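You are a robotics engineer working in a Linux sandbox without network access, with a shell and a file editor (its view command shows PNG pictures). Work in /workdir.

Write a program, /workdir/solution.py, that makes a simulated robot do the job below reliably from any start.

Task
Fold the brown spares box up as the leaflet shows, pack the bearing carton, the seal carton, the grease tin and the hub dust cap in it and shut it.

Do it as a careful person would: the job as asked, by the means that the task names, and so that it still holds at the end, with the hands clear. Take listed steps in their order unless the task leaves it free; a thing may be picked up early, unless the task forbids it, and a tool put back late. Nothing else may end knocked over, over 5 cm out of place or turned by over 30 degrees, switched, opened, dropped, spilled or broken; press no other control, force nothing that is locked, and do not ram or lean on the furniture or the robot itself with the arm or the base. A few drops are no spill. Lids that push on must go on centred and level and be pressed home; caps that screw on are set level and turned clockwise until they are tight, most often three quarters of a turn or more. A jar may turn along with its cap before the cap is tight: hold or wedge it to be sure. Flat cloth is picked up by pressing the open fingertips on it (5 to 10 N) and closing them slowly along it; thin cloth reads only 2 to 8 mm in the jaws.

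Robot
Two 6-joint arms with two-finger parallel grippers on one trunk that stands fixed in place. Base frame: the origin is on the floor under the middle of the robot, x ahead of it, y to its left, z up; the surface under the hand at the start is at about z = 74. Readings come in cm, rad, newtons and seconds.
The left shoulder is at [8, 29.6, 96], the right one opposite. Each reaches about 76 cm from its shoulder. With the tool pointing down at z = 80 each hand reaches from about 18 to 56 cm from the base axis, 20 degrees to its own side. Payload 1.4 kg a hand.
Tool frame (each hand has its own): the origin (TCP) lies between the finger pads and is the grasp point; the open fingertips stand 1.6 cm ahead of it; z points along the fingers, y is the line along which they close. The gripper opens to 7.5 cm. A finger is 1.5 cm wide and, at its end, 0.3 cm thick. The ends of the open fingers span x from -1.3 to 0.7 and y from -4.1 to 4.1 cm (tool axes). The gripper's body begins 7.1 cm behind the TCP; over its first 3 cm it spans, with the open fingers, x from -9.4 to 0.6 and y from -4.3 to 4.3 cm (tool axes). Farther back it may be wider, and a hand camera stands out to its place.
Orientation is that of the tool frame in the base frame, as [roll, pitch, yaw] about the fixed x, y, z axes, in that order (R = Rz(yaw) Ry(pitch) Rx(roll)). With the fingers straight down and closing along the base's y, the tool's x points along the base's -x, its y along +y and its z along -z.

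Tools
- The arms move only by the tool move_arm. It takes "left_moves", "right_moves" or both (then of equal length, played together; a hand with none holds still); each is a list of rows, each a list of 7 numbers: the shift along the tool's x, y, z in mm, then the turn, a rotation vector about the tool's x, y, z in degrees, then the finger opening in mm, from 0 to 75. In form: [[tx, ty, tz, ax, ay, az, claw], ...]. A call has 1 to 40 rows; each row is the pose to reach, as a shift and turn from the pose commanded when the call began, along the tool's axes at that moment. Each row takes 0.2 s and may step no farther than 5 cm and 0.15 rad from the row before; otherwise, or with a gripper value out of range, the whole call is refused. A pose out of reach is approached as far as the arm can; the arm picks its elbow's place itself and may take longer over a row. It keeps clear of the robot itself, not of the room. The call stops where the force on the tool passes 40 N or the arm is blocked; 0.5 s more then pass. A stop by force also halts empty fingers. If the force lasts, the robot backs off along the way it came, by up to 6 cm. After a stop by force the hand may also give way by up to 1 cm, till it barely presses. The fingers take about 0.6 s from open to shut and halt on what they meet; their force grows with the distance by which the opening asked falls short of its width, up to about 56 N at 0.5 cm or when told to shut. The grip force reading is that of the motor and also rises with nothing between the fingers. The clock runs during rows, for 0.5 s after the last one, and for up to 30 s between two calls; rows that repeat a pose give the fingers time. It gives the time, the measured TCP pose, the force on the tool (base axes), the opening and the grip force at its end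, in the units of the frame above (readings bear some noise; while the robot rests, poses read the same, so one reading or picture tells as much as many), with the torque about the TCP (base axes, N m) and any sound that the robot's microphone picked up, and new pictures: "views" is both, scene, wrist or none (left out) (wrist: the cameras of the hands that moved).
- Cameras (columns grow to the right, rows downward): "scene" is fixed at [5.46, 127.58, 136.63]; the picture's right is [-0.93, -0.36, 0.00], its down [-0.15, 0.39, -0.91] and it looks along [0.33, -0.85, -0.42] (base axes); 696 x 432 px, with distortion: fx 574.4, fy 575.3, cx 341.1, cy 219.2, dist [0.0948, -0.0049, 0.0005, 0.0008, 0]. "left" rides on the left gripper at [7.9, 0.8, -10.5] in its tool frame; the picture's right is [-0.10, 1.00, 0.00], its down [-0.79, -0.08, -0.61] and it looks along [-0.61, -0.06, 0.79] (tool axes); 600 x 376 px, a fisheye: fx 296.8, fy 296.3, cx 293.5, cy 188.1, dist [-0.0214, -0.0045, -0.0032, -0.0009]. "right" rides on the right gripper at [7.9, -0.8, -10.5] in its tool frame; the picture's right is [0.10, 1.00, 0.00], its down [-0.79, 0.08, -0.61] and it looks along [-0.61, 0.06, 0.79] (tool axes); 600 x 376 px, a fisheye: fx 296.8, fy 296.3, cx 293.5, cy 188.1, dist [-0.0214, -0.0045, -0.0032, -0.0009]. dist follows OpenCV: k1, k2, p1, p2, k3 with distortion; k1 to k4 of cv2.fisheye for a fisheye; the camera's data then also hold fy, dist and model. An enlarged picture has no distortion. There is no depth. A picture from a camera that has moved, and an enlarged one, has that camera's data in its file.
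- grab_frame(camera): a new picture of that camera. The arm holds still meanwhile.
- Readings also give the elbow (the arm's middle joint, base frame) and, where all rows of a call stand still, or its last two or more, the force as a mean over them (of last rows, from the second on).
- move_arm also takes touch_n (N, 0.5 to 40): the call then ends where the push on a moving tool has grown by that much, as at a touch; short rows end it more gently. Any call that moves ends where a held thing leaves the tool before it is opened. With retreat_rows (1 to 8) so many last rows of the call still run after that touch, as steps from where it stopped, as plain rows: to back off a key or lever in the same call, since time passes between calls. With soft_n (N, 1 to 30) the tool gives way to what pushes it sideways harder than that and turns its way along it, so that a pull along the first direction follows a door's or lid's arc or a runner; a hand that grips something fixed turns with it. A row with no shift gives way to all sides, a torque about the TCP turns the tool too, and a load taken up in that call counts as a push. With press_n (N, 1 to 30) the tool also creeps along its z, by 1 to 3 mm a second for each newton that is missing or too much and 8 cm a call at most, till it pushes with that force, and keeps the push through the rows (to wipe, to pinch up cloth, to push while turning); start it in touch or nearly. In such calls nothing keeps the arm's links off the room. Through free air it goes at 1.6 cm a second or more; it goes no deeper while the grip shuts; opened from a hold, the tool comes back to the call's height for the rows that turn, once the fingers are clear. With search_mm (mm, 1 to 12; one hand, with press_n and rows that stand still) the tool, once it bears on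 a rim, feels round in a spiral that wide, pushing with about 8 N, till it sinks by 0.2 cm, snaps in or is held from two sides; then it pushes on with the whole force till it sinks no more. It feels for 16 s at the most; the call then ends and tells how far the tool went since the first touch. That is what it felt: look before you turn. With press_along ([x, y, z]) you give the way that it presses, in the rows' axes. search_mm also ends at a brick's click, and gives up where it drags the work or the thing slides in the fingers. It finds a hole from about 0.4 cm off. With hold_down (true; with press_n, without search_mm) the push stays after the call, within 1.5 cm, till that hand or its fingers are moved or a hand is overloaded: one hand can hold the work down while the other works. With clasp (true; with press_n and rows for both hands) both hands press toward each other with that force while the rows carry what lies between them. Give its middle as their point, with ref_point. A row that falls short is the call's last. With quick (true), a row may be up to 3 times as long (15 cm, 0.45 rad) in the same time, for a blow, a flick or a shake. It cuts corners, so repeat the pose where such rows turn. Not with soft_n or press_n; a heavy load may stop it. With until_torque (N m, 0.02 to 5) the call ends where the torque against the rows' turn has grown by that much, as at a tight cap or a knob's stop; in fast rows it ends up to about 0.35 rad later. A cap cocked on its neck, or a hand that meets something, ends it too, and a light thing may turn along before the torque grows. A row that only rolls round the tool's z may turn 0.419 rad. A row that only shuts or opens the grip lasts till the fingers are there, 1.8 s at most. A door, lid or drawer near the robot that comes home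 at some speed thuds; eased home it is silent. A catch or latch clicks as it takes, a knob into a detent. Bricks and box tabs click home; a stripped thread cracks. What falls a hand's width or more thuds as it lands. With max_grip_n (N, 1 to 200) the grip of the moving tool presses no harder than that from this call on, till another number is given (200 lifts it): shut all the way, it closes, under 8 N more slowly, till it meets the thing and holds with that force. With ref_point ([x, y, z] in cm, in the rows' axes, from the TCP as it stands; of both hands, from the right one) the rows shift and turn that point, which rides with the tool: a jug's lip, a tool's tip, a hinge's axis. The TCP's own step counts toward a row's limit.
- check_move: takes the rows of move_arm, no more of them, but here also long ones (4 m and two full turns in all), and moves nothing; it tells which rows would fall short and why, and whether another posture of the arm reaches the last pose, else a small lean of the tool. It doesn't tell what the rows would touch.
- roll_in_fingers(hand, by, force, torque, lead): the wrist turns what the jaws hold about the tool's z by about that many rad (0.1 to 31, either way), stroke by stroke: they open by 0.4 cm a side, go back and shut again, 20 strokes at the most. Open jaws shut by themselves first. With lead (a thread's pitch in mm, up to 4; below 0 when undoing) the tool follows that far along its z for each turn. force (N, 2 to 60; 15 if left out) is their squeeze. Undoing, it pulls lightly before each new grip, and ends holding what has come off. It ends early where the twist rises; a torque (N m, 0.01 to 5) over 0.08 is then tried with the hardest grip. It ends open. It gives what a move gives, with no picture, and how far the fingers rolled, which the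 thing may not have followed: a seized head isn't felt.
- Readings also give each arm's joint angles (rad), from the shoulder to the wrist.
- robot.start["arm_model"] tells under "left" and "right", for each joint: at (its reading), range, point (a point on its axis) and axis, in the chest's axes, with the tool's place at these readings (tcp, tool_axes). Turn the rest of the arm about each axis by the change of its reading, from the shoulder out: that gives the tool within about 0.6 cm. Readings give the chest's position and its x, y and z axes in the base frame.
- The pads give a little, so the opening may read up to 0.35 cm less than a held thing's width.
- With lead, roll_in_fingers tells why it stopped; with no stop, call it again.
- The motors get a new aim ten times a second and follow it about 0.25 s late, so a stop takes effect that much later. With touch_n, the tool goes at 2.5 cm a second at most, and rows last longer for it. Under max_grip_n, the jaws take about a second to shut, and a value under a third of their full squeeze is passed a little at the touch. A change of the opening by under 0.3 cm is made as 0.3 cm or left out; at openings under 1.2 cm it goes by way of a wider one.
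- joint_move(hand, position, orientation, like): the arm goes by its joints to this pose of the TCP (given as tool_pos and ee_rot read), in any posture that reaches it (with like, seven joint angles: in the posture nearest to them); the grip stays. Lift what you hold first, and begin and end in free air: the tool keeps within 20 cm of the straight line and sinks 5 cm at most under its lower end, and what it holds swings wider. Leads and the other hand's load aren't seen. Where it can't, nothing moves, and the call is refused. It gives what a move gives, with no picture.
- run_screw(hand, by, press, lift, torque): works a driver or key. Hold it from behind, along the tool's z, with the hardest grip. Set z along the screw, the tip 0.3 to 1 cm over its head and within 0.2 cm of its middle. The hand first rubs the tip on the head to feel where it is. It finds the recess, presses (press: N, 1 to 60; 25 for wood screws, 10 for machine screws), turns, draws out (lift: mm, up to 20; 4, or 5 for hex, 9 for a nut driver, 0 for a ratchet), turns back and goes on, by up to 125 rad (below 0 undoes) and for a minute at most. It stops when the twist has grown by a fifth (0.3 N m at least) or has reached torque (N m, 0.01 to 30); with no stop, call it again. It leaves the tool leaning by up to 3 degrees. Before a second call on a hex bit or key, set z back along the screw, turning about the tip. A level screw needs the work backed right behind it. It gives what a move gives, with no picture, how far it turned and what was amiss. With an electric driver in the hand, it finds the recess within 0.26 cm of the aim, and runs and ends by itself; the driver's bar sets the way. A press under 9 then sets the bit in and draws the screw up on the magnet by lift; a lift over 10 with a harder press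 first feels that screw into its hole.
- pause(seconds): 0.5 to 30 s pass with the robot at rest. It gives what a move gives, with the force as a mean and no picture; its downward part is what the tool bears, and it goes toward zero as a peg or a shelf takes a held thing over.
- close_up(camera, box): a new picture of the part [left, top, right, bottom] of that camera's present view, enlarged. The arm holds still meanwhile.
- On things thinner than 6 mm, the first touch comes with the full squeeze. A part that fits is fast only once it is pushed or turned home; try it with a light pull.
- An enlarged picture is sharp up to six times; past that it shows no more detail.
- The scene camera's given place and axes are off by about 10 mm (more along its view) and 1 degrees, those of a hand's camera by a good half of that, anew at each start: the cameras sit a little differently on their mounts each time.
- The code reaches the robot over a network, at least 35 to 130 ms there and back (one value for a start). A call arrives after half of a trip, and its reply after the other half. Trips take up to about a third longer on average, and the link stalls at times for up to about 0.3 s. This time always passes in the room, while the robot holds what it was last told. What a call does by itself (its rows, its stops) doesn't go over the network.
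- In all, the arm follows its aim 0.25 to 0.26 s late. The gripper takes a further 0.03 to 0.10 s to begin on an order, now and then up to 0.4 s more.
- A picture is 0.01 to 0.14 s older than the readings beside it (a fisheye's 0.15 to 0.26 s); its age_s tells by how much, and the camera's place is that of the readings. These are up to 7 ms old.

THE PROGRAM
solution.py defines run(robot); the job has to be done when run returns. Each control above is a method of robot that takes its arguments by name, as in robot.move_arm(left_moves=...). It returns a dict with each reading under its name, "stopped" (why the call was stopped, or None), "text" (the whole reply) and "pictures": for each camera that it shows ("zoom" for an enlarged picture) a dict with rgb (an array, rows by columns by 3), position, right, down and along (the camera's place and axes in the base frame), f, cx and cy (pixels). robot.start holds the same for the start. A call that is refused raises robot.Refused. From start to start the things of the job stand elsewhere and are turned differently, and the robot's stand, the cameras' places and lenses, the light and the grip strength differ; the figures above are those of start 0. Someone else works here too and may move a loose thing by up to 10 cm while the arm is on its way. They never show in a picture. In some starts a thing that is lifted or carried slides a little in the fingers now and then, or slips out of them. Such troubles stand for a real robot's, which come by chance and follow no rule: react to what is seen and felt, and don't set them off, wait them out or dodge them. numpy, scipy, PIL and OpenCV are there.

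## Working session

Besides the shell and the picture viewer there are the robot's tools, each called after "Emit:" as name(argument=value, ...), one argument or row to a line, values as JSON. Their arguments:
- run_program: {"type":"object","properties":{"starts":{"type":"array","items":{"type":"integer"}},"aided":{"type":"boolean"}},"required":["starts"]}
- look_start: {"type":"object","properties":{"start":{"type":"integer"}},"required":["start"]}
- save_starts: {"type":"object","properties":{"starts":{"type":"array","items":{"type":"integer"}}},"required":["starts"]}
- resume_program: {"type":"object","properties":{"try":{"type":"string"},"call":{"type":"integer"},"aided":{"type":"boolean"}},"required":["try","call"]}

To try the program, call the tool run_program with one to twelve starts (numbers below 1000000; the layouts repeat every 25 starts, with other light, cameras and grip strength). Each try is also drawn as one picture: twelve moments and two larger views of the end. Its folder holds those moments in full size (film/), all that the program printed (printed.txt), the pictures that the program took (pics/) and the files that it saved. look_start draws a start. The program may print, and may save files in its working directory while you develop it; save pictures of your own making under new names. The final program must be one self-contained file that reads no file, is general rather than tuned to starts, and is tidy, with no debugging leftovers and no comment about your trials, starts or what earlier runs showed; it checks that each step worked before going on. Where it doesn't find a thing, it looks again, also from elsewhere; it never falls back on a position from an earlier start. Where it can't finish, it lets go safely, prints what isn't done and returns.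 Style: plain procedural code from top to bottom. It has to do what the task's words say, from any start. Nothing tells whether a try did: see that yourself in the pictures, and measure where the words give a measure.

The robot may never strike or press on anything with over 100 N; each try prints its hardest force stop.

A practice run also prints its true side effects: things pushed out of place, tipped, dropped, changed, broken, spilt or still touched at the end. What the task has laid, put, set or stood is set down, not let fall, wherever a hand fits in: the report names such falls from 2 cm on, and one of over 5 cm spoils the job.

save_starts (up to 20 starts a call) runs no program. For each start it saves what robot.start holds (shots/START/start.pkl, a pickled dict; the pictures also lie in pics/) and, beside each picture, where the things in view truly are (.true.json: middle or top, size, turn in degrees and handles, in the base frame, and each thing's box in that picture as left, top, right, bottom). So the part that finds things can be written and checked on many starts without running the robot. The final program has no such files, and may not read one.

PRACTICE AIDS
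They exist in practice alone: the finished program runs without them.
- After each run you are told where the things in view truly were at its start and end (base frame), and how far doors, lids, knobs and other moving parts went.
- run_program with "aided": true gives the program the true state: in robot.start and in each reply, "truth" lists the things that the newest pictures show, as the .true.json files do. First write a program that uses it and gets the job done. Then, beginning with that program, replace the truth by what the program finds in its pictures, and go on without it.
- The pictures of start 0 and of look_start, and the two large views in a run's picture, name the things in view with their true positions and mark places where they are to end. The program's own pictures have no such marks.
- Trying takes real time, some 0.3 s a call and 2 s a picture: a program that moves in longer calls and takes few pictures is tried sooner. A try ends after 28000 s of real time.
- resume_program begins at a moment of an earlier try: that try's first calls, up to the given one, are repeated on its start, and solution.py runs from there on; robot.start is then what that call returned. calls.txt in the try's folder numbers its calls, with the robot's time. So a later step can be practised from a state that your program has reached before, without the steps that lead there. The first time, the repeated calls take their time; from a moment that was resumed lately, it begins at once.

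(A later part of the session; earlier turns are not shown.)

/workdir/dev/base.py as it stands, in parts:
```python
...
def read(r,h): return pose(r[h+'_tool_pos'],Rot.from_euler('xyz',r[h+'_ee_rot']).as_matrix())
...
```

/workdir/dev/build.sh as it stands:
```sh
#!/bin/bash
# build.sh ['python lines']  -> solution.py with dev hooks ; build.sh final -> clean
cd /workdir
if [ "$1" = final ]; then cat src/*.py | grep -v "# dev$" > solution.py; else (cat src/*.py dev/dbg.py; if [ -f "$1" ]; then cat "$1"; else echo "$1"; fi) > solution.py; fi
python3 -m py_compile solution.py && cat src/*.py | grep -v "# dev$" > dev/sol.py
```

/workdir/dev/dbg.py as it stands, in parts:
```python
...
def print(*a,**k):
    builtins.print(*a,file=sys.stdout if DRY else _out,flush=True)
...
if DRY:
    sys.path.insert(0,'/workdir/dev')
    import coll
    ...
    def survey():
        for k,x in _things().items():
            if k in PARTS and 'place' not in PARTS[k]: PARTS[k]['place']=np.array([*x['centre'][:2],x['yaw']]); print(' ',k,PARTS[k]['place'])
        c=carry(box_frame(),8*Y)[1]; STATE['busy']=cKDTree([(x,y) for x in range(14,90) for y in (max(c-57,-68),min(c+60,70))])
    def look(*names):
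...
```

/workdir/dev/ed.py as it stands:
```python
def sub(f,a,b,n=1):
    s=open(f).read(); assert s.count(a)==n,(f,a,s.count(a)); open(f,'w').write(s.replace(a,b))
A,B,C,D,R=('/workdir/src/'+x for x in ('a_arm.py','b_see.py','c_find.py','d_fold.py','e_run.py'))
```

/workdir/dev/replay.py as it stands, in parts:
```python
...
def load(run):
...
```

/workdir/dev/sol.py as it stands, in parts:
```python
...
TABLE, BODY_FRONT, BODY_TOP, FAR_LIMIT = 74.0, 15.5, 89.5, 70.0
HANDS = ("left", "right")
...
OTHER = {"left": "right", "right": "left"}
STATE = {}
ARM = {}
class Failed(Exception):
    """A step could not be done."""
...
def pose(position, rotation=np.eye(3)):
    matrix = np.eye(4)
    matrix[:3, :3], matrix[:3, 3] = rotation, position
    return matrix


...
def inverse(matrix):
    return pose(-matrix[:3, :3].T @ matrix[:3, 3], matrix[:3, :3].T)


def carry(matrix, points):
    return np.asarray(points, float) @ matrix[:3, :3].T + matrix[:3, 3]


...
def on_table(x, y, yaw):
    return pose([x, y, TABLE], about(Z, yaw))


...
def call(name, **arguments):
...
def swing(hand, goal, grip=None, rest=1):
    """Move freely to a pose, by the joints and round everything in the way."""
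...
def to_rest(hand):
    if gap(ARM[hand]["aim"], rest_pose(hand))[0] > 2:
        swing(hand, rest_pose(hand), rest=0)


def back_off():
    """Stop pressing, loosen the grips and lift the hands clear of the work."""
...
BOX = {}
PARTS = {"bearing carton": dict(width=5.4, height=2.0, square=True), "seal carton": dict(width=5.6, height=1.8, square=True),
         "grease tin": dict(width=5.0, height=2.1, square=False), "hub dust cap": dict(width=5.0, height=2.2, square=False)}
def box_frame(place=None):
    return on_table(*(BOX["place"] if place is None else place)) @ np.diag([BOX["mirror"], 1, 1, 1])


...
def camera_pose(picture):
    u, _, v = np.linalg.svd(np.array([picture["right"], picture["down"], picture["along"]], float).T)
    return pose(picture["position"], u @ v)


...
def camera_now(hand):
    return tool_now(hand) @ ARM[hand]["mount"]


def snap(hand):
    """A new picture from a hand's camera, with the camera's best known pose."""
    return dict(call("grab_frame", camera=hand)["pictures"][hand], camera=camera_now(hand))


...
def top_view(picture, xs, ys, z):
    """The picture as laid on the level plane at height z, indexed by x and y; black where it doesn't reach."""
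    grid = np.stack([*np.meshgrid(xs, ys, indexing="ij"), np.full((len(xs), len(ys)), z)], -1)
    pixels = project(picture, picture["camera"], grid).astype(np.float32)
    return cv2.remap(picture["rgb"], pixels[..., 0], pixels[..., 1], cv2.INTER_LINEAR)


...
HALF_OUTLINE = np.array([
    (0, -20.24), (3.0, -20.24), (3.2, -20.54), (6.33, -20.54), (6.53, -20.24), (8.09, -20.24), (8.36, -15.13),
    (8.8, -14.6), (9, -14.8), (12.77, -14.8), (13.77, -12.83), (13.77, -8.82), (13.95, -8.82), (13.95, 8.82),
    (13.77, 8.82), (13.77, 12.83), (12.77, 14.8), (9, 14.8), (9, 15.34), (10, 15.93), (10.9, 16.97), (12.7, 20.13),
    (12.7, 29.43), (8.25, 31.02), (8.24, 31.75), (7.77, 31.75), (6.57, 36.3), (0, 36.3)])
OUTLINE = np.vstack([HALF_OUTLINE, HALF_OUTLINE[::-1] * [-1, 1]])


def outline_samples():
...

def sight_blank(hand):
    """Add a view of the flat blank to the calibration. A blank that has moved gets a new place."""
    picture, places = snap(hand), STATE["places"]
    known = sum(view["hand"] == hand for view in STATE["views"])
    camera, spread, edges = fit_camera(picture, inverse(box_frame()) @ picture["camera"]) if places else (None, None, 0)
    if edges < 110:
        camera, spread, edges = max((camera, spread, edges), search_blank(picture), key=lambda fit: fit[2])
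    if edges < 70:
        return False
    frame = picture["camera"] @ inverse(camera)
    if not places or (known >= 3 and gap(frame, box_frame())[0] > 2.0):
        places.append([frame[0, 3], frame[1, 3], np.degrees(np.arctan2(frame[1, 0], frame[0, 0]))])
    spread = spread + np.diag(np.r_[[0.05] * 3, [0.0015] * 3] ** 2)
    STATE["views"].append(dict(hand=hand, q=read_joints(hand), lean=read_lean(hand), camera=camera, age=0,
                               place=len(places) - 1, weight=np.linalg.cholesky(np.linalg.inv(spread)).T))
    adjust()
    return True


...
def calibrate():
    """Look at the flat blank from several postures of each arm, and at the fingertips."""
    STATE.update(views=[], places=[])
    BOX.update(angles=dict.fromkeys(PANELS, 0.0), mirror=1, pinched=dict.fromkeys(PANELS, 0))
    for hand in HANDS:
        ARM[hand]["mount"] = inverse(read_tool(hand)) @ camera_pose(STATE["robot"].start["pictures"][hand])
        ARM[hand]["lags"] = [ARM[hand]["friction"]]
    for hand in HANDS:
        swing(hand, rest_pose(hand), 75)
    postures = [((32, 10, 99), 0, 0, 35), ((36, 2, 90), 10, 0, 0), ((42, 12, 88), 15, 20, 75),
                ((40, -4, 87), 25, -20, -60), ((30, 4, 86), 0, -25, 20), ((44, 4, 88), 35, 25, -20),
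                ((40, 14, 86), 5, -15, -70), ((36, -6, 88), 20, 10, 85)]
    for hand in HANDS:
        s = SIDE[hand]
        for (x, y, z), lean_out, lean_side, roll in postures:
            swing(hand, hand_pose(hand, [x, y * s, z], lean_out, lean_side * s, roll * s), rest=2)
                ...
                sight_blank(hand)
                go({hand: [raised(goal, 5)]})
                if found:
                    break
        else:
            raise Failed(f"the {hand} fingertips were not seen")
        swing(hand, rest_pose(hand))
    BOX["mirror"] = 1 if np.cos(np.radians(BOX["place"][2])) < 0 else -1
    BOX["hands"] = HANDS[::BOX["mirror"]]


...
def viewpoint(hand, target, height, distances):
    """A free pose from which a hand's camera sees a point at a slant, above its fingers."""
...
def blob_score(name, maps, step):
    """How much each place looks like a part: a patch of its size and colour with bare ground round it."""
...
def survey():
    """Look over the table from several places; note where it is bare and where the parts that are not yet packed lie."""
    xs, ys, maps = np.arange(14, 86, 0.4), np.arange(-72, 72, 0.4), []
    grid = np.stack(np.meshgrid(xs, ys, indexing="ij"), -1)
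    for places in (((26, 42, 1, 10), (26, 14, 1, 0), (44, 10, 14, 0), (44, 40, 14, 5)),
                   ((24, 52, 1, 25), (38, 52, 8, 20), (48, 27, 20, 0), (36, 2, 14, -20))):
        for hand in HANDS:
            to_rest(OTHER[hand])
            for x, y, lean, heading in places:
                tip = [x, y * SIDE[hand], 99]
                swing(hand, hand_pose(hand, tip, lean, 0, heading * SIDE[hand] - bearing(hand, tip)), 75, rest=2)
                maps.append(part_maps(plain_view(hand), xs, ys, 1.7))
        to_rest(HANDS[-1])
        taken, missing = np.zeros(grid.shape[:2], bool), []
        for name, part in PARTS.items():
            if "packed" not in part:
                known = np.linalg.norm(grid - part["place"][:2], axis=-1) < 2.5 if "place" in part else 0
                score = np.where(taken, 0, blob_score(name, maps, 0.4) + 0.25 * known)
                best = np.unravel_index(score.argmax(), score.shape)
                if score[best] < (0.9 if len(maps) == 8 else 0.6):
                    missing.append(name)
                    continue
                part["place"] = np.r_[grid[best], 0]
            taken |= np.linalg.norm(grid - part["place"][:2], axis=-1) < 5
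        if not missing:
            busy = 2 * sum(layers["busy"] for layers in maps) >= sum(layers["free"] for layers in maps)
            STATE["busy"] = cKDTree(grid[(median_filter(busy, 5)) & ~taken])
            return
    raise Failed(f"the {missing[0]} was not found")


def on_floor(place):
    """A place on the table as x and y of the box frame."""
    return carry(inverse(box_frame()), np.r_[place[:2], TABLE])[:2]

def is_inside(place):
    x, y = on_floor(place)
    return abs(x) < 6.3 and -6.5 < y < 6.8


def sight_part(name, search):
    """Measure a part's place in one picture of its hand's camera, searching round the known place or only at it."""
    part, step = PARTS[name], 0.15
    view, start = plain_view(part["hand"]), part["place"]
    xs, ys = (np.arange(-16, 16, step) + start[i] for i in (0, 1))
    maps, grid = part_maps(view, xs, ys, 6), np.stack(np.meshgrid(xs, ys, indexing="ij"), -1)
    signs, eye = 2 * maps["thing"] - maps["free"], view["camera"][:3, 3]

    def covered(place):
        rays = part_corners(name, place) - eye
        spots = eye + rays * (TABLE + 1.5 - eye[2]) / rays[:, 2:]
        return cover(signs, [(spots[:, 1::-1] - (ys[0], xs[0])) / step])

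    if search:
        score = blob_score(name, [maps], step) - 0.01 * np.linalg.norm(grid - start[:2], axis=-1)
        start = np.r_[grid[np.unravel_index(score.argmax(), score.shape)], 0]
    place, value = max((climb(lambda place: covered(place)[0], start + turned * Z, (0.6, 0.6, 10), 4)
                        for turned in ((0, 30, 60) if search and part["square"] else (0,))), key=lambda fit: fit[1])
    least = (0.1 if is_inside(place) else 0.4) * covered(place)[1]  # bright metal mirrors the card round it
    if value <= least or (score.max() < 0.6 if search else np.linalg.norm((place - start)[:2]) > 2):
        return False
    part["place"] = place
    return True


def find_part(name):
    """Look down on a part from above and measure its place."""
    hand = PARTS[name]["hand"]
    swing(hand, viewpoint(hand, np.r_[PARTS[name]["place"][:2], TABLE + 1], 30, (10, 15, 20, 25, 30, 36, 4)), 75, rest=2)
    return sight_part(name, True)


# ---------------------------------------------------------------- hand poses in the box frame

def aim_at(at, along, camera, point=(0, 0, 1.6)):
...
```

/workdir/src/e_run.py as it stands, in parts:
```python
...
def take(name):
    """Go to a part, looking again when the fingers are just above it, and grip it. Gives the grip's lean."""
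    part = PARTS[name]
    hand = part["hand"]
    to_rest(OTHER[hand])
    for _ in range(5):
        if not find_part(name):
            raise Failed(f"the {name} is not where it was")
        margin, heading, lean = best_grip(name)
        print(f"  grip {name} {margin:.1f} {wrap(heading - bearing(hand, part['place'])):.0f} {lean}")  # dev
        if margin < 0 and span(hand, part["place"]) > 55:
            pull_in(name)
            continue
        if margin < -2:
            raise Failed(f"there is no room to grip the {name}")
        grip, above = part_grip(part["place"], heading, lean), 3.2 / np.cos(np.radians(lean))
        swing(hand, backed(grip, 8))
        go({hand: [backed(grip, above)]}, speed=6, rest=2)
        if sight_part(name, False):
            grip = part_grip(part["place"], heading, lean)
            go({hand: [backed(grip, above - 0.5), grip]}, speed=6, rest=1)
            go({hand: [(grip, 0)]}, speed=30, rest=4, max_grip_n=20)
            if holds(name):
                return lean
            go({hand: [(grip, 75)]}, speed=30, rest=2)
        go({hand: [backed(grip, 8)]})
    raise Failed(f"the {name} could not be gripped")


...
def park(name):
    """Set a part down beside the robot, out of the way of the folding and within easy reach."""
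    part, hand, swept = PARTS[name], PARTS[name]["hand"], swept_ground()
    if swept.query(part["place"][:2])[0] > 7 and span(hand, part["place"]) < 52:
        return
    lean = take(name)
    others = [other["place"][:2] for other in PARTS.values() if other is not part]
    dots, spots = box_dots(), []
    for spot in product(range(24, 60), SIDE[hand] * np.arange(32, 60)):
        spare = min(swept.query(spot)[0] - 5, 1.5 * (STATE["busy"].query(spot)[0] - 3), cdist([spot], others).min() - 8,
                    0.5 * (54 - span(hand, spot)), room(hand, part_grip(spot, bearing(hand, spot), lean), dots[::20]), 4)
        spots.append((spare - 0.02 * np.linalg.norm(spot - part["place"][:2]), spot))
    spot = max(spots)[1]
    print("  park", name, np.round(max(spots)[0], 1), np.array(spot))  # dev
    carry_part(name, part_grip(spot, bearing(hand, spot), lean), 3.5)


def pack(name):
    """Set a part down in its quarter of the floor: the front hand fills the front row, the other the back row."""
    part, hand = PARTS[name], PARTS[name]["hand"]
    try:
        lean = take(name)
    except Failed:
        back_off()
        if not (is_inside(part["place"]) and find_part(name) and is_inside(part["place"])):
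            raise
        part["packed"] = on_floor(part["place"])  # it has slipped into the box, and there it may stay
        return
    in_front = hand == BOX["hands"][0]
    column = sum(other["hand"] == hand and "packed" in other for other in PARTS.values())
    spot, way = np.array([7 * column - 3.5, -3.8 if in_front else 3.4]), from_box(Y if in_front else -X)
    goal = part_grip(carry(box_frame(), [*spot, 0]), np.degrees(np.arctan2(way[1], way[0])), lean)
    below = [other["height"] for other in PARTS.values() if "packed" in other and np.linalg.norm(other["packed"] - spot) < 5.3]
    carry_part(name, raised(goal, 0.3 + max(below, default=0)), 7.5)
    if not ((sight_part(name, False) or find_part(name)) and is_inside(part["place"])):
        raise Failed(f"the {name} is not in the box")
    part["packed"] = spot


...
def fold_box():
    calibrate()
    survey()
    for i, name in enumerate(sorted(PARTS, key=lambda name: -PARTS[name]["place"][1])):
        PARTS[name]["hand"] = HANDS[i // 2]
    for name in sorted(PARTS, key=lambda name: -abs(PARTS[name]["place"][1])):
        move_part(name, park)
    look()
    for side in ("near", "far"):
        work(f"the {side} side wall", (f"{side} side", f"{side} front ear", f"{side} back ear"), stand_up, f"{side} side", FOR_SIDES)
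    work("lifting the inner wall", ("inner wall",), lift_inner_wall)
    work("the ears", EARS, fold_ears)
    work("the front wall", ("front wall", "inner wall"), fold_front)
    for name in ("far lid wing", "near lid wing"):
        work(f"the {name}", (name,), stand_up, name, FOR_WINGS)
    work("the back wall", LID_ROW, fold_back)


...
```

```bash
cd /workdir; python3 - <<'E'
import sys; sys.path.insert(0,'/workdir/dev')
from ed import *
sub(C,'''                known = np.linalg.norm(grid - part["place"][:2], axis=-1) < 2.5 if "place" in part else 0
                score = np.where(taken, 0, blob_score(name, maps, 0.4) + 0.25 * known)
''','''                known = np.linalg.norm(grid - part["place"][:2], axis=-1) < 3.5 if "place" in part else 0
                score = np.where(taken, 0, blob_score(name, maps, 0.4) + (-0.3 if part.get("missed") else 0.2) * known)
''')
sub(C,'''        if not missing:
            busy = 2 * sum(layers["busy"] for layers in maps) >= sum(layers["free"] for layers in maps)
            STATE["busy"] = cKDTree(grid[(median_filter(busy, 5)) & ~taken])
            return
    raise Failed(f"the {missing[0]} was not found")
''','''        if not missing:
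            break
    else:
        raise Failed(f"the {missing[0]} was not found")
    busy = 2 * sum(layers["busy"] for layers in maps) >= sum(layers["free"] for layers in maps)
    STATE["busy"] = cKDTree(grid[median_filter(busy, 5) & ~taken])
    if not any("packed" in part for part in PARTS.values()):
        for i, part in enumerate(sorted(PARTS.values(), key=lambda part: -part["place"][1])):
            part["hand"] = HANDS[i // 2]
''')
sub(C,'''    """Look over the table from several places; note where it is bare and where the parts that are not yet packed lie."""
''','''    """Look over the table from several places, and from more if a part is missing.

    Notes where the table is bare, where the parts that are not yet packed lie and which hand is to take them."""
''')
sub(C,'''    """Look down on a part from above and measure its place."""
    hand = PARTS[name]["hand"]
    swing(hand, viewpoint(hand, np.r_[PARTS[name]["place"][:2], TABLE + 1], 30, (10, 15, 20, 25, 30, 36, 4)), 75, rest=2)
    return sight_part(name, True)''','''    """Look down on a part from above and measure its place."""
    part, hand = PARTS[name], PARTS[name]["hand"]
    for height in (30, 24):
        swing(hand, viewpoint(hand, np.r_[part["place"][:2], TABLE + 1], height, (10, 15, 20, 25, 30, 36, 4)), 75, rest=2)
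        part["missed"] = not sight_part(name, True)
        if not part["missed"]:
            return
    raise Failed(f"the {name} is not where it was")''')
sub(C,'''    least = (0.1 if is_inside(place) else 0.4) * covered(place)[1]  # bright metal mirrors the card round it
''','''    least = (0.1 if is_inside(place) else 0.4) * covered(place)[1]  # in the box, the walls may hide some of it
''')
sub(R,'''        if not find_part(name):
            raise Failed(f"the {name} is not where it was")
        margin''','''        find_part(name)
        margin''')
sub(R,'''    if swept.query(part["place"][:2])[0] > 7''','''    to_rest(OTHER[hand])
    find_part(name)
    if swept.query(part["place"][:2])[0] > 7''')
sub(R,'''        back_off()
        if not (is_inside(part["place"]) and find_part(name) and is_inside(part["place"])):
            raise
''','''        if part["missed"] or not is_inside(part["place"]):
            raise
        back_off()
''')
sub(R,'''    if not ((sight_part(name, False) or find_part(name)) and is_inside(part["place"])):
        raise Failed(f"the {name} is not in the box")
''','''    if not sight_part(name, False):
        find_part(name)
    if not is_inside(part["place"]):
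        raise Failed(f"the {name} is not in the box")
''')
sub(R,'''    for i, name in enumerate(sorted(PARTS, key=lambda name: -PARTS[name]["place"][1])):
        PARTS[name]["hand"] = HANDS[i // 2]
''','')
s=open('/workdir/dev/dbg.py').read()
s=s.replace("""        c=carry(box_frame(),8*Y)[1]; STATE""","""        for i,p in enumerate(sorted(PARTS.values(),key=lambda p:-p['place'][1])): p.setdefault('hand',HANDS[i//2])
        c=carry(box_frame(),8*Y)[1]; STATE""")
open('/workdir/dev/dbg.py','w').write(s)
E
sed -n '/^def pack(/,/^def move_part/p' src/e_run.py; dev/build.sh ''; dev/dry 19 400 | grep -E '!|Try|Not|Err|route|calls|packed'
```

```text
def pack(name):
    """Set a part down in its quarter of the floor: the front hand fills the front row, the other the back row."""
    part, hand = PARTS[name], PARTS[name]["hand"]
    try:
        lean = take(name)
    except Failed:
        if part["missed"] or not is_inside(part["place"]):
            raise
        back_off()
        part["packed"] = on_floor(part["place"])  # it has slipped into the box, and there it may stay
        return
    in_front = hand == BOX["hands"][0]
    column = sum(other["hand"] == hand and "packed" in other for other in PARTS.values())
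    spot, way = np.array([7 * column - 3.5, -3.8 if in_front else 3.4]), from_box(Y if in_front else -X)
    goal = part_grip(carry(box_frame(), [*spot, 0]), np.degrees(np.arctan2(way[1], way[0])), lean)
    below = [other["height"] for other in PARTS.values() if "packed" in other and np.linalg.norm(other["packed"] - spot) < 5.3]
    carry_part(name, raised(goal, 0.3 + max(below, default=0)), 7.5)
    if not sight_part(name, False):
        find_part(name)
    if not is_inside(part["place"]):
        raise Failed(f"the {name} is not in the box")
    part["packed"] = spot


def move_part(name, step):
  ! grip_and_bend:1328 crease:1339 {'table': (0.11, 'l rail row20/21')}
  ! crease:1341 stand_up:1738 {'table': (0.11, 'l rail row27/28')}
  ! crease:1343 stand_up:1738 {'table': (0.11, 'l rail row1/2')}
The box is folded, packed and shut.
calls 374 t 1073 cpu 49
```

Emit:
save_starts(
  starts=[5000,5001,5002,5003,5004,5005,5006,5007,5008,5009,5010,5011,5012,5013,5014,5015,5016,5017,5018,5019],
)

```text
shots/5000: start.pkl, pics/000_scene.true.json, pics/000_right.true.json, pics/000_left.true.json
shots/5001: start.pkl, pics/000_scene.true.json, pics/000_right.true.json, pics/000_left.true.json
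shots/5002: start.pkl, pics/000_scene.true.json, pics/000_right.true.json, pics/000_left.true.json
shots/5003: start.pkl, pics/000_scene.true.json, pics/000_right.true.json, pics/000_left.true.json
shots/5004: start.pkl, pics/000_scene.true.json, pics/000_right.true.json, pics/000_left.true.json
shots/5005: start.pkl, pics/000_scene.true.json, pics/000_right.true.json, pics/000_left.true.json
shots/5006: start.pkl, pics/000_scene.true.json, pics/000_right.true.json, pics/000_left.true.json
shots/5007: start.pkl, pics/000_scene.true.json, pics/000_right.true.json, pics/000_left.true.json
shots/5008: start.pkl, pics/000_scene.true.json, pics/000_right.true.json, pics/000_left.true.json
shots/5009: start.pkl, pics/000_scene.true.json, pics/000_right.true.json, pics/000_left.true.json
shots/5010: start.pkl, pics/000_scene.true.json, pics/000_right.true.json, pics/000_left.true.json
shots/5011: start.pkl, pics/000_scene.true.json, pics/000_right.true.json, pics/000_left.true.json
shots/5012: start.pkl, pics/000_scene.true.json, pics/000_right.true.json, pics/000_left.true.json
shots/5013: start.pkl, pics/000_scene.true.json, pics/000_right.true.json, pics/000_left.true.json
shots/5014: start.pkl, pics/000_scene.true.json, pics/000_right.true.json, pics/000_left.true.json
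shots/5015: start.pkl, pics/000_scene.true.json, pics/000_right.true.json, pics/000_left.true.json
shots/5016: start.pkl, pics/000_scene.true.json, pics/000_right.true.json, pics/000_left.true.json
shots/5017: start.pkl, pics/000_scene.true.json, pics/000_right.true.json, pics/000_left.true.json
shots/5018: start.pkl, pics/000_scene.true.json, pics/000_right.true.json, pics/000_left.true.json
shots/5019: start.pkl, pics/000_scene.true.json, pics/000_right.true.json, pics/000_left.true.json
```

Emit:
save_starts(
  starts=[5020,5021,5022,5023,5024,5025,5026,5027,5028,5029,5030,5031,5032,5033,5034,5035,5036,5037,5038,5039],
)

```text
shots/5020: start.pkl, pics/000_scene.true.json, pics/000_right.true.json, pics/000_left.true.json
shots/5021: start.pkl, pics/000_scene.true.json, pics/000_right.true.json, pics/000_left.true.json
shots/5022: start.pkl, pics/000_scene.true.json, pics/000_right.true.json, pics/000_left.true.json
shots/5023: start.pkl, pics/000_scene.true.json, pics/000_right.true.json, pics/000_left.true.json
shots/5024: start.pkl, pics/000_scene.true.json, pics/000_right.true.json, pics/000_left.true.json
shots/5025: start.pkl, pics/000_scene.true.json, pics/000_right.true.json, pics/000_left.true.json
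shots/5026: start.pkl, pics/000_scene.true.json, pics/000_right.true.json, pics/000_left.true.json
shots/5027: start.pkl, pics/000_scene.true.json, pics/000_right.true.json, pics/000_left.true.json
shots/5028: start.pkl, pics/000_scene.true.json, pics/000_right.true.json, pics/000_left.true.json
shots/5029: start.pkl, pics/000_scene.true.json, pics/000_right.true.json, pics/000_left.true.json
shots/5030: start.pkl, pics/000_scene.true.json, pics/000_right.true.json, pics/000_left.true.json
shots/5031: start.pkl, pics/000_scene.true.json, pics/000_right.true.json, pics/000_left.true.json
shots/5032: start.pkl, pics/000_scene.true.json, pics/000_right.true.json, pics/000_left.true.json
shots/5033: start.pkl, pics/000_scene.true.json, pics/000_right.true.json, pics/000_left.true.json
shots/5034: start.pkl, pics/000_scene.true.json, pics/000_right.true.json, pics/000_left.true.json
shots/5035: start.pkl, pics/000_scene.true.json, pics/000_right.true.json, pics/000_left.true.json
shots/5036: start.pkl, pics/000_scene.true.json, pics/000_right.true.json, pics/000_left.true.json
shots/5037: start.pkl, pics/000_scene.true.json, pics/000_right.true.json, pics/000_left.true.json
shots/5038: start.pkl, pics/000_scene.true.json, pics/000_right.true.json, pics/000_left.true.json
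shots/5039: start.pkl, pics/000_scene.true.json, pics/000_right.true.json, pics/000_left.true.json
```

Emit:
save_starts(
  starts=[5040,5041,5042,5043,5044,5045,5046,5047,5048,5049,5050,5051,5052,5053,5054,5055,5056,5057,5058,3002],
)

```text
shots/5040: start.pkl, pics/000_scene.true.json, pics/000_right.true.json, pics/000_left.true.json
shots/5041: start.pkl, pics/000_scene.true.json, pics/000_right.true.json, pics/000_left.true.json
shots/5042: start.pkl, pics/000_scene.true.json, pics/000_right.true.json, pics/000_left.true.json
shots/5043: start.pkl, pics/000_scene.true.json, pics/000_right.true.json, pics/000_left.true.json
shots/5044: start.pkl, pics/000_scene.true.json, pics/000_right.true.json, pics/000_left.true.json
shots/5045: start.pkl, pics/000_scene.true.json, pics/000_right.true.json, pics/000_left.true.json
shots/5046: start.pkl, pics/000_scene.true.json, pics/000_right.true.json, pics/000_left.true.json
shots/5047: start.pkl, pics/000_scene.true.json, pics/000_right.true.json, pics/000_left.true.json
shots/5048: start.pkl, pics/000_scene.true.json, pics/000_right.true.json, pics/000_left.true.json
shots/5049: start.pkl, pics/000_scene.true.json, pics/000_right.true.json, pics/000_left.true.json
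shots/5050: start.pkl, pics/000_scene.true.json, pics/000_right.true.json, pics/000_left.true.json
shots/5051: start.pkl, pics/000_scene.true.json, pics/000_right.true.json, pics/000_left.true.json
shots/5052: start.pkl, pics/000_scene.true.json, pics/000_right.true.json, pics/000_left.true.json
shots/5053: start.pkl, pics/000_scene.true.json, pics/000_right.true.json, pics/000_left.true.json
shots/5054: start.pkl, pics/000_scene.true.json, pics/000_right.true.json, pics/000_left.true.json
shots/5055: start.pkl, pics/000_scene.true.json, pics/000_right.true.json, pics/000_left.true.json
shots/5056: start.pkl, pics/000_scene.true.json, pics/000_right.true.json, pics/000_left.true.json
shots/5057: start.pkl, pics/000_scene.true.json, pics/000_right.true.json, pics/000_left.true.json
shots/5058: start.pkl, pics/000_scene.true.json, pics/000_right.true.json, pics/000_left.true.json
shots/3002: start.pkl, pics/000_scene.true.json, pics/000_right.true.json, pics/000_left.true.json
```

```bash
cd /workdir; cat > dev/colours.py <<'E'
import sys,pickle,glob,os,json; sys.path.insert(0,'/workdir/dev')
from sol import *
R=[]
for f in sorted(glob.glob('/workdir/shots/*/start.pkl')):
    s=pickle.load(open(f,'rb')); n=f.split('/')[-2]; T={}
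    for g in glob.glob(f'/workdir/shots/{n}/pics/*.true.json'):
        t=json.load(open(g)); T.update({x['name']:x for x in (t['things'] if isinstance(t,dict) else t)})
    b=T['brown spares box']; F=on_table(*b['centre'][:2],b['yaw'])
    xs,ys=np.arange(24,62,0.5),np.arange(-42,42,0.5); grid=np.stack([*np.meshgrid(xs,ys,indexing='ij'),np.full((len(xs),len(ys)),TABLE)],-1); L=carry(inverse(F),grid)
    inside=(abs(L[...,0])<7)&(L[...,1]>-16)&(L[...,1]<30); out=(abs(L[...,0])>17)|(L[...,1]<-24)|(L[...,1]>40)
    for h in HANDS:
        p=dict(s['pictures'][h]); p['camera']=camera_pose(p); v=top_view(p,xs,ys,TABLE).astype(float); ok=v.sum(-1)>130
        if (inside&ok).sum()>200 and (out&ok).sum()>200:
            c,t=np.median(v[inside&ok],0),np.median(v[out&ok],0); R.append((n+h[0],*c,*t))
A=np.array([r[1:] for r in R]); N=[r[0] for r in R]; print(len(R))
for k,v in dict(card_rb=A[:,0]/A[:,2],card_gb=A[:,1]/A[:,2],card_rg=A[:,0]/A[:,1],card_r=A[:,0],card_rmb=A[:,0]-A[:,2],table_br=A[:,5]/A[:,3],table_b=A[:,5],table_bmr=A[:,5]-A[:,3]).items():
    o=np.argsort(v); print(k,np.percentile(v,[0,5,50,95,100]).round(2),'low',[N[i] for i in o[:4]],'high',[N[i] for i in o[-4:]],'3002:',[round(v[i],2) for i in range(len(N)) if N[i][:4]=='3002'])
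E
python3 dev/colours.py
```

```text
170
card_rb [1.29 1.44 1.6  1.76 1.81] low ['5034l', '5048l', '12l', '5050l'] high ['3002r', '5047l', '5045r', '23r'] 3002: [np.float64(1.72), np.float64(1.78)]
card_gb [1.21 1.26 1.33 1.42 1.46] low ['12l', '5034l', '5048l', '5007l'] high ['5045r', '5047l', '5045l', '23r'] 3002: [np.float64(1.38), np.float64(1.39)]
card_rg [1.06 1.13 1.2  1.25 1.31] low ['5034l', '5048l', '5050l', '5004l'] high ['5020l', '5029r', '3002r', '5018r'] 3002: [np.float64(1.24), np.float64(1.28)]
card_r [115.  147.9 190.5 222.  245. ] low ['5047l', '5036r', '5008l', '1r'] high ['20r', '3l', '17r', '13r'] 3002: [np.float64(158.0), np.float64(205.0)]
card_rmb [36.   50.45 71.   88.55 99.  ] low ['5034l', '5036r', '12l', '5048l'] high ['13r', '23r', '5018r', '20r'] 3002: [np.float64(66.0), np.float64(90.0)]
table_br [1.19 1.26 1.39 1.59 1.79] low ['15r', '5054r', '23r', '5008r'] high ['5046l', '12l', '5050l', '5034l'] 3002: [np.float64(1.39), np.float64(1.28)]
table_b [ 86.   122.45 146.   176.   193.  ] low ['5047l', '5008l', '5033r', '5036r'] high ['19r', '5022r', '5043r', '18l'] 3002: [np.float64(114.0), np.float64(145.0)]
table_bmr [23.   27.   41.   56.55 64.  ] low ['15r', '5047l', '5054r', '5033r'] high ['5046r', '5034l', '5051l', '5004l'] 3002: [np.float64(32.0), np.float64(32.0)]
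```

```bash
cd /workdir; python3 - <<'E'
import sys; sys.path.insert(0,'/workdir/dev')
from ed import *
sub(B,'''    """A new picture from a hand's camera, with the camera's best known pose."""
    return dict(call("grab_frame", camera=hand)["pictures"][hand], camera=camera_now(hand))
''','''    """A new picture from a hand's camera, rid of its colour cast, with the camera's best known pose."""
    picture = call("grab_frame", camera=hand)["pictures"][hand]
    return dict(picture, rgb=np.clip(picture["rgb"] * ARM[hand]["gains"], 0, 255).astype(np.uint8), camera=camera_now(hand))
''')
sub(B,'''def sight_blank(hand):''','''def balance_colours(hand, picture, camera):
    """Nudge a camera's colour gains so that the card of the flat blank shows its usual brown."""
    pixels = top_view(dict(picture, camera=camera), np.arange(-7, 8), np.arange(-18, 35), 0.3).reshape(-1, 3)
    pixels = pixels[(pixels[:, 0] > 70) & (pixels[:, 0] < 250)]
    if len(pixels) > 200:
        ARM[hand]["gains"] *= (CARD_COLOUR / np.median(pixels / (pixels[:, 1:2] + 0.5), 0)) ** 0.3


def sight_blank(hand):''')
sub(B,'''    frame = picture["camera"] @ inverse(camera)
''','''    balance_colours(hand, picture, camera)
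    frame = picture["camera"] @ inverse(camera)
''')
sub(B,'''OUTLINE = np.vstack([HALF_OUTLINE, HALF_OUTLINE[::-1] * [-1, 1]])
''','''OUTLINE = np.vstack([HALF_OUTLINE, HALF_OUTLINE[::-1] * [-1, 1]])
CARD_COLOUR = np.array([1.2, 1.0, 0.75])
''')
sub(B,'''        ARM[hand]["lags"] = [ARM[hand]["friction"]]
''','''        ARM[hand].update(lags=[ARM[hand]["friction"]], gains=np.ones(3))
''')
sub(B,'''    BOX["hands"] = HANDS[::BOX["mirror"]]''','''    BOX["hands"] = HANDS[::BOX["mirror"]]
    print("gains", ARM["left"]["gains"].round(2), ARM["right"]["gains"].round(2))  # dev''')
E
python3 - <<'E'
s=open('/workdir/src/b_see.py').read()
s=s.replace('np.median(pixels / (pixels[:, 1:2] + 0.5), 0)','np.median(pixels / np.maximum(pixels[:, 1:2], 1), 0)')
open('/workdir/src/b_see.py','w').write(s)
E
dev/build.sh ''; cat > /tmp/g.py <<'E'
import sys,pickle,glob,os; sys.path.insert(0,'/workdir/dev')
import sol; from sol import *
for run in ('068_start3002','062_start12','063_start23'):
    d=pickle.load(open(f'/workdir/runs/{run}/log.pkl','rb')); m=pickle.load(open(f'/workdir/runs/{run}/marks.pkl','rb'))['marks']; n0=min(m); F=on_table(*m[n0]['BOX']['place'])
    for h in HANDS:
        ARM[h]=dict(gains=np.ones(3)); o=[]
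        for e in d['log']:
            if e['n']<n0 and e['name']=='grab_frame' and e['args']['camera']==h:
                p=e['r']['pictures'][h]; p=dict(p,rgb=np.clip(p['rgb']*ARM[h]['gains'],0,255).astype(np.uint8))
                balance_colours(h,p,inverse(F)@e['cams'][h]); o.append('%.2f/%.2f'%tuple(ARM[h]['gains'][::2]))
        print(run,h,*o)
E
python3 /tmp/g.py; dev/dry 4 400 | grep -E '!|Try|Not|Err|route|calls|packed'
```

```text
068_start3002 left 0.99/1.01 0.98/1.01 0.98/1.02 0.97/1.02 0.97/1.02 0.97/1.03 0.97/1.03 0.97/1.03 0.97/1.03
068_start3002 right 0.98/1.01 0.97/1.03 0.96/1.04 0.95/1.05 0.94/1.05 0.94/1.05 0.94/1.06 0.94/1.06 0.94/1.05
062_start12 left 1.02/0.97 1.03/0.95 1.04/0.94 1.05/0.93 1.05/0.93 1.06/0.92 1.06/0.92 1.06/0.92 1.06/0.92
062_start12 right 1.01/0.98 1.02/0.97 1.02/0.96 1.02/0.96 1.02/0.96 1.03/0.96 1.03/0.96 1.03/0.95 1.03/0.95
063_start23 left 0.99/1.01 0.99/1.03 0.98/1.04 0.98/1.04 0.98/1.05 0.98/1.05 0.98/1.05 0.98/1.05 0.98/1.05
063_start23 right 0.99/1.03 0.98/1.05 0.98/1.07 0.97/1.08 0.97/1.09 0.97/1.10 0.97/1.10 0.97/1.10 0.97/1.10
  ! grip_and_bend:1340 crease:1351 {'table': (0.11, 'r rail row20/21')}
  ! crease:1353 stand_up:1750 {'table': (0.11, 'r rail row27/28')}
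  ! crease:1355 stand_up:1750 {'table': (0.11, 'r rail row1/2')}
The box is folded, packed and shut.
calls 353 t 1028 cpu 51
```

```bash
cd /workdir; ls; wc -l src/*.py solution.py
```

```text
__pycache__
dev
pics
runs
shots
solution.py
src
start0
   449 src/a_arm.py
   364 src/b_see.py
   278 src/c_find.py
   475 src/d_fold.py
   300 src/e_run.py
  2064 solution.py
  3930 total
```

```bash
cd /workdir; dev/build.sh ''; python3 -c "import ast;ast.parse(open('solution.py').read())"; for s in 9 12; do dev/dry $s 400 | grep -E '!|Try|Not|Err|route|calls' | head -8; done
```

```text
  ! grip_and_bend:1340 crease:1351 {'table': (0.11, 'l rail row20/21')}
  ! crease:1353 stand_up:1750 {'table': (0.11, 'l rail row27/28')}
  ! crease:1355 stand_up:1750 {'table': (0.11, 'l rail row1/2')}
calls 362 t 1040 cpu 55
  ! grip_and_bend:1340 crease:1351 {'table': (0.11, 'l rail row20/21')}
  ! crease:1353 stand_up:1750 {'table': (0.11, 'l rail row27/28')}
  ! crease:1355 stand_up:1750 {'table': (0.11, 'l rail row1/2')}
calls 376 t 1084 cpu 44
```

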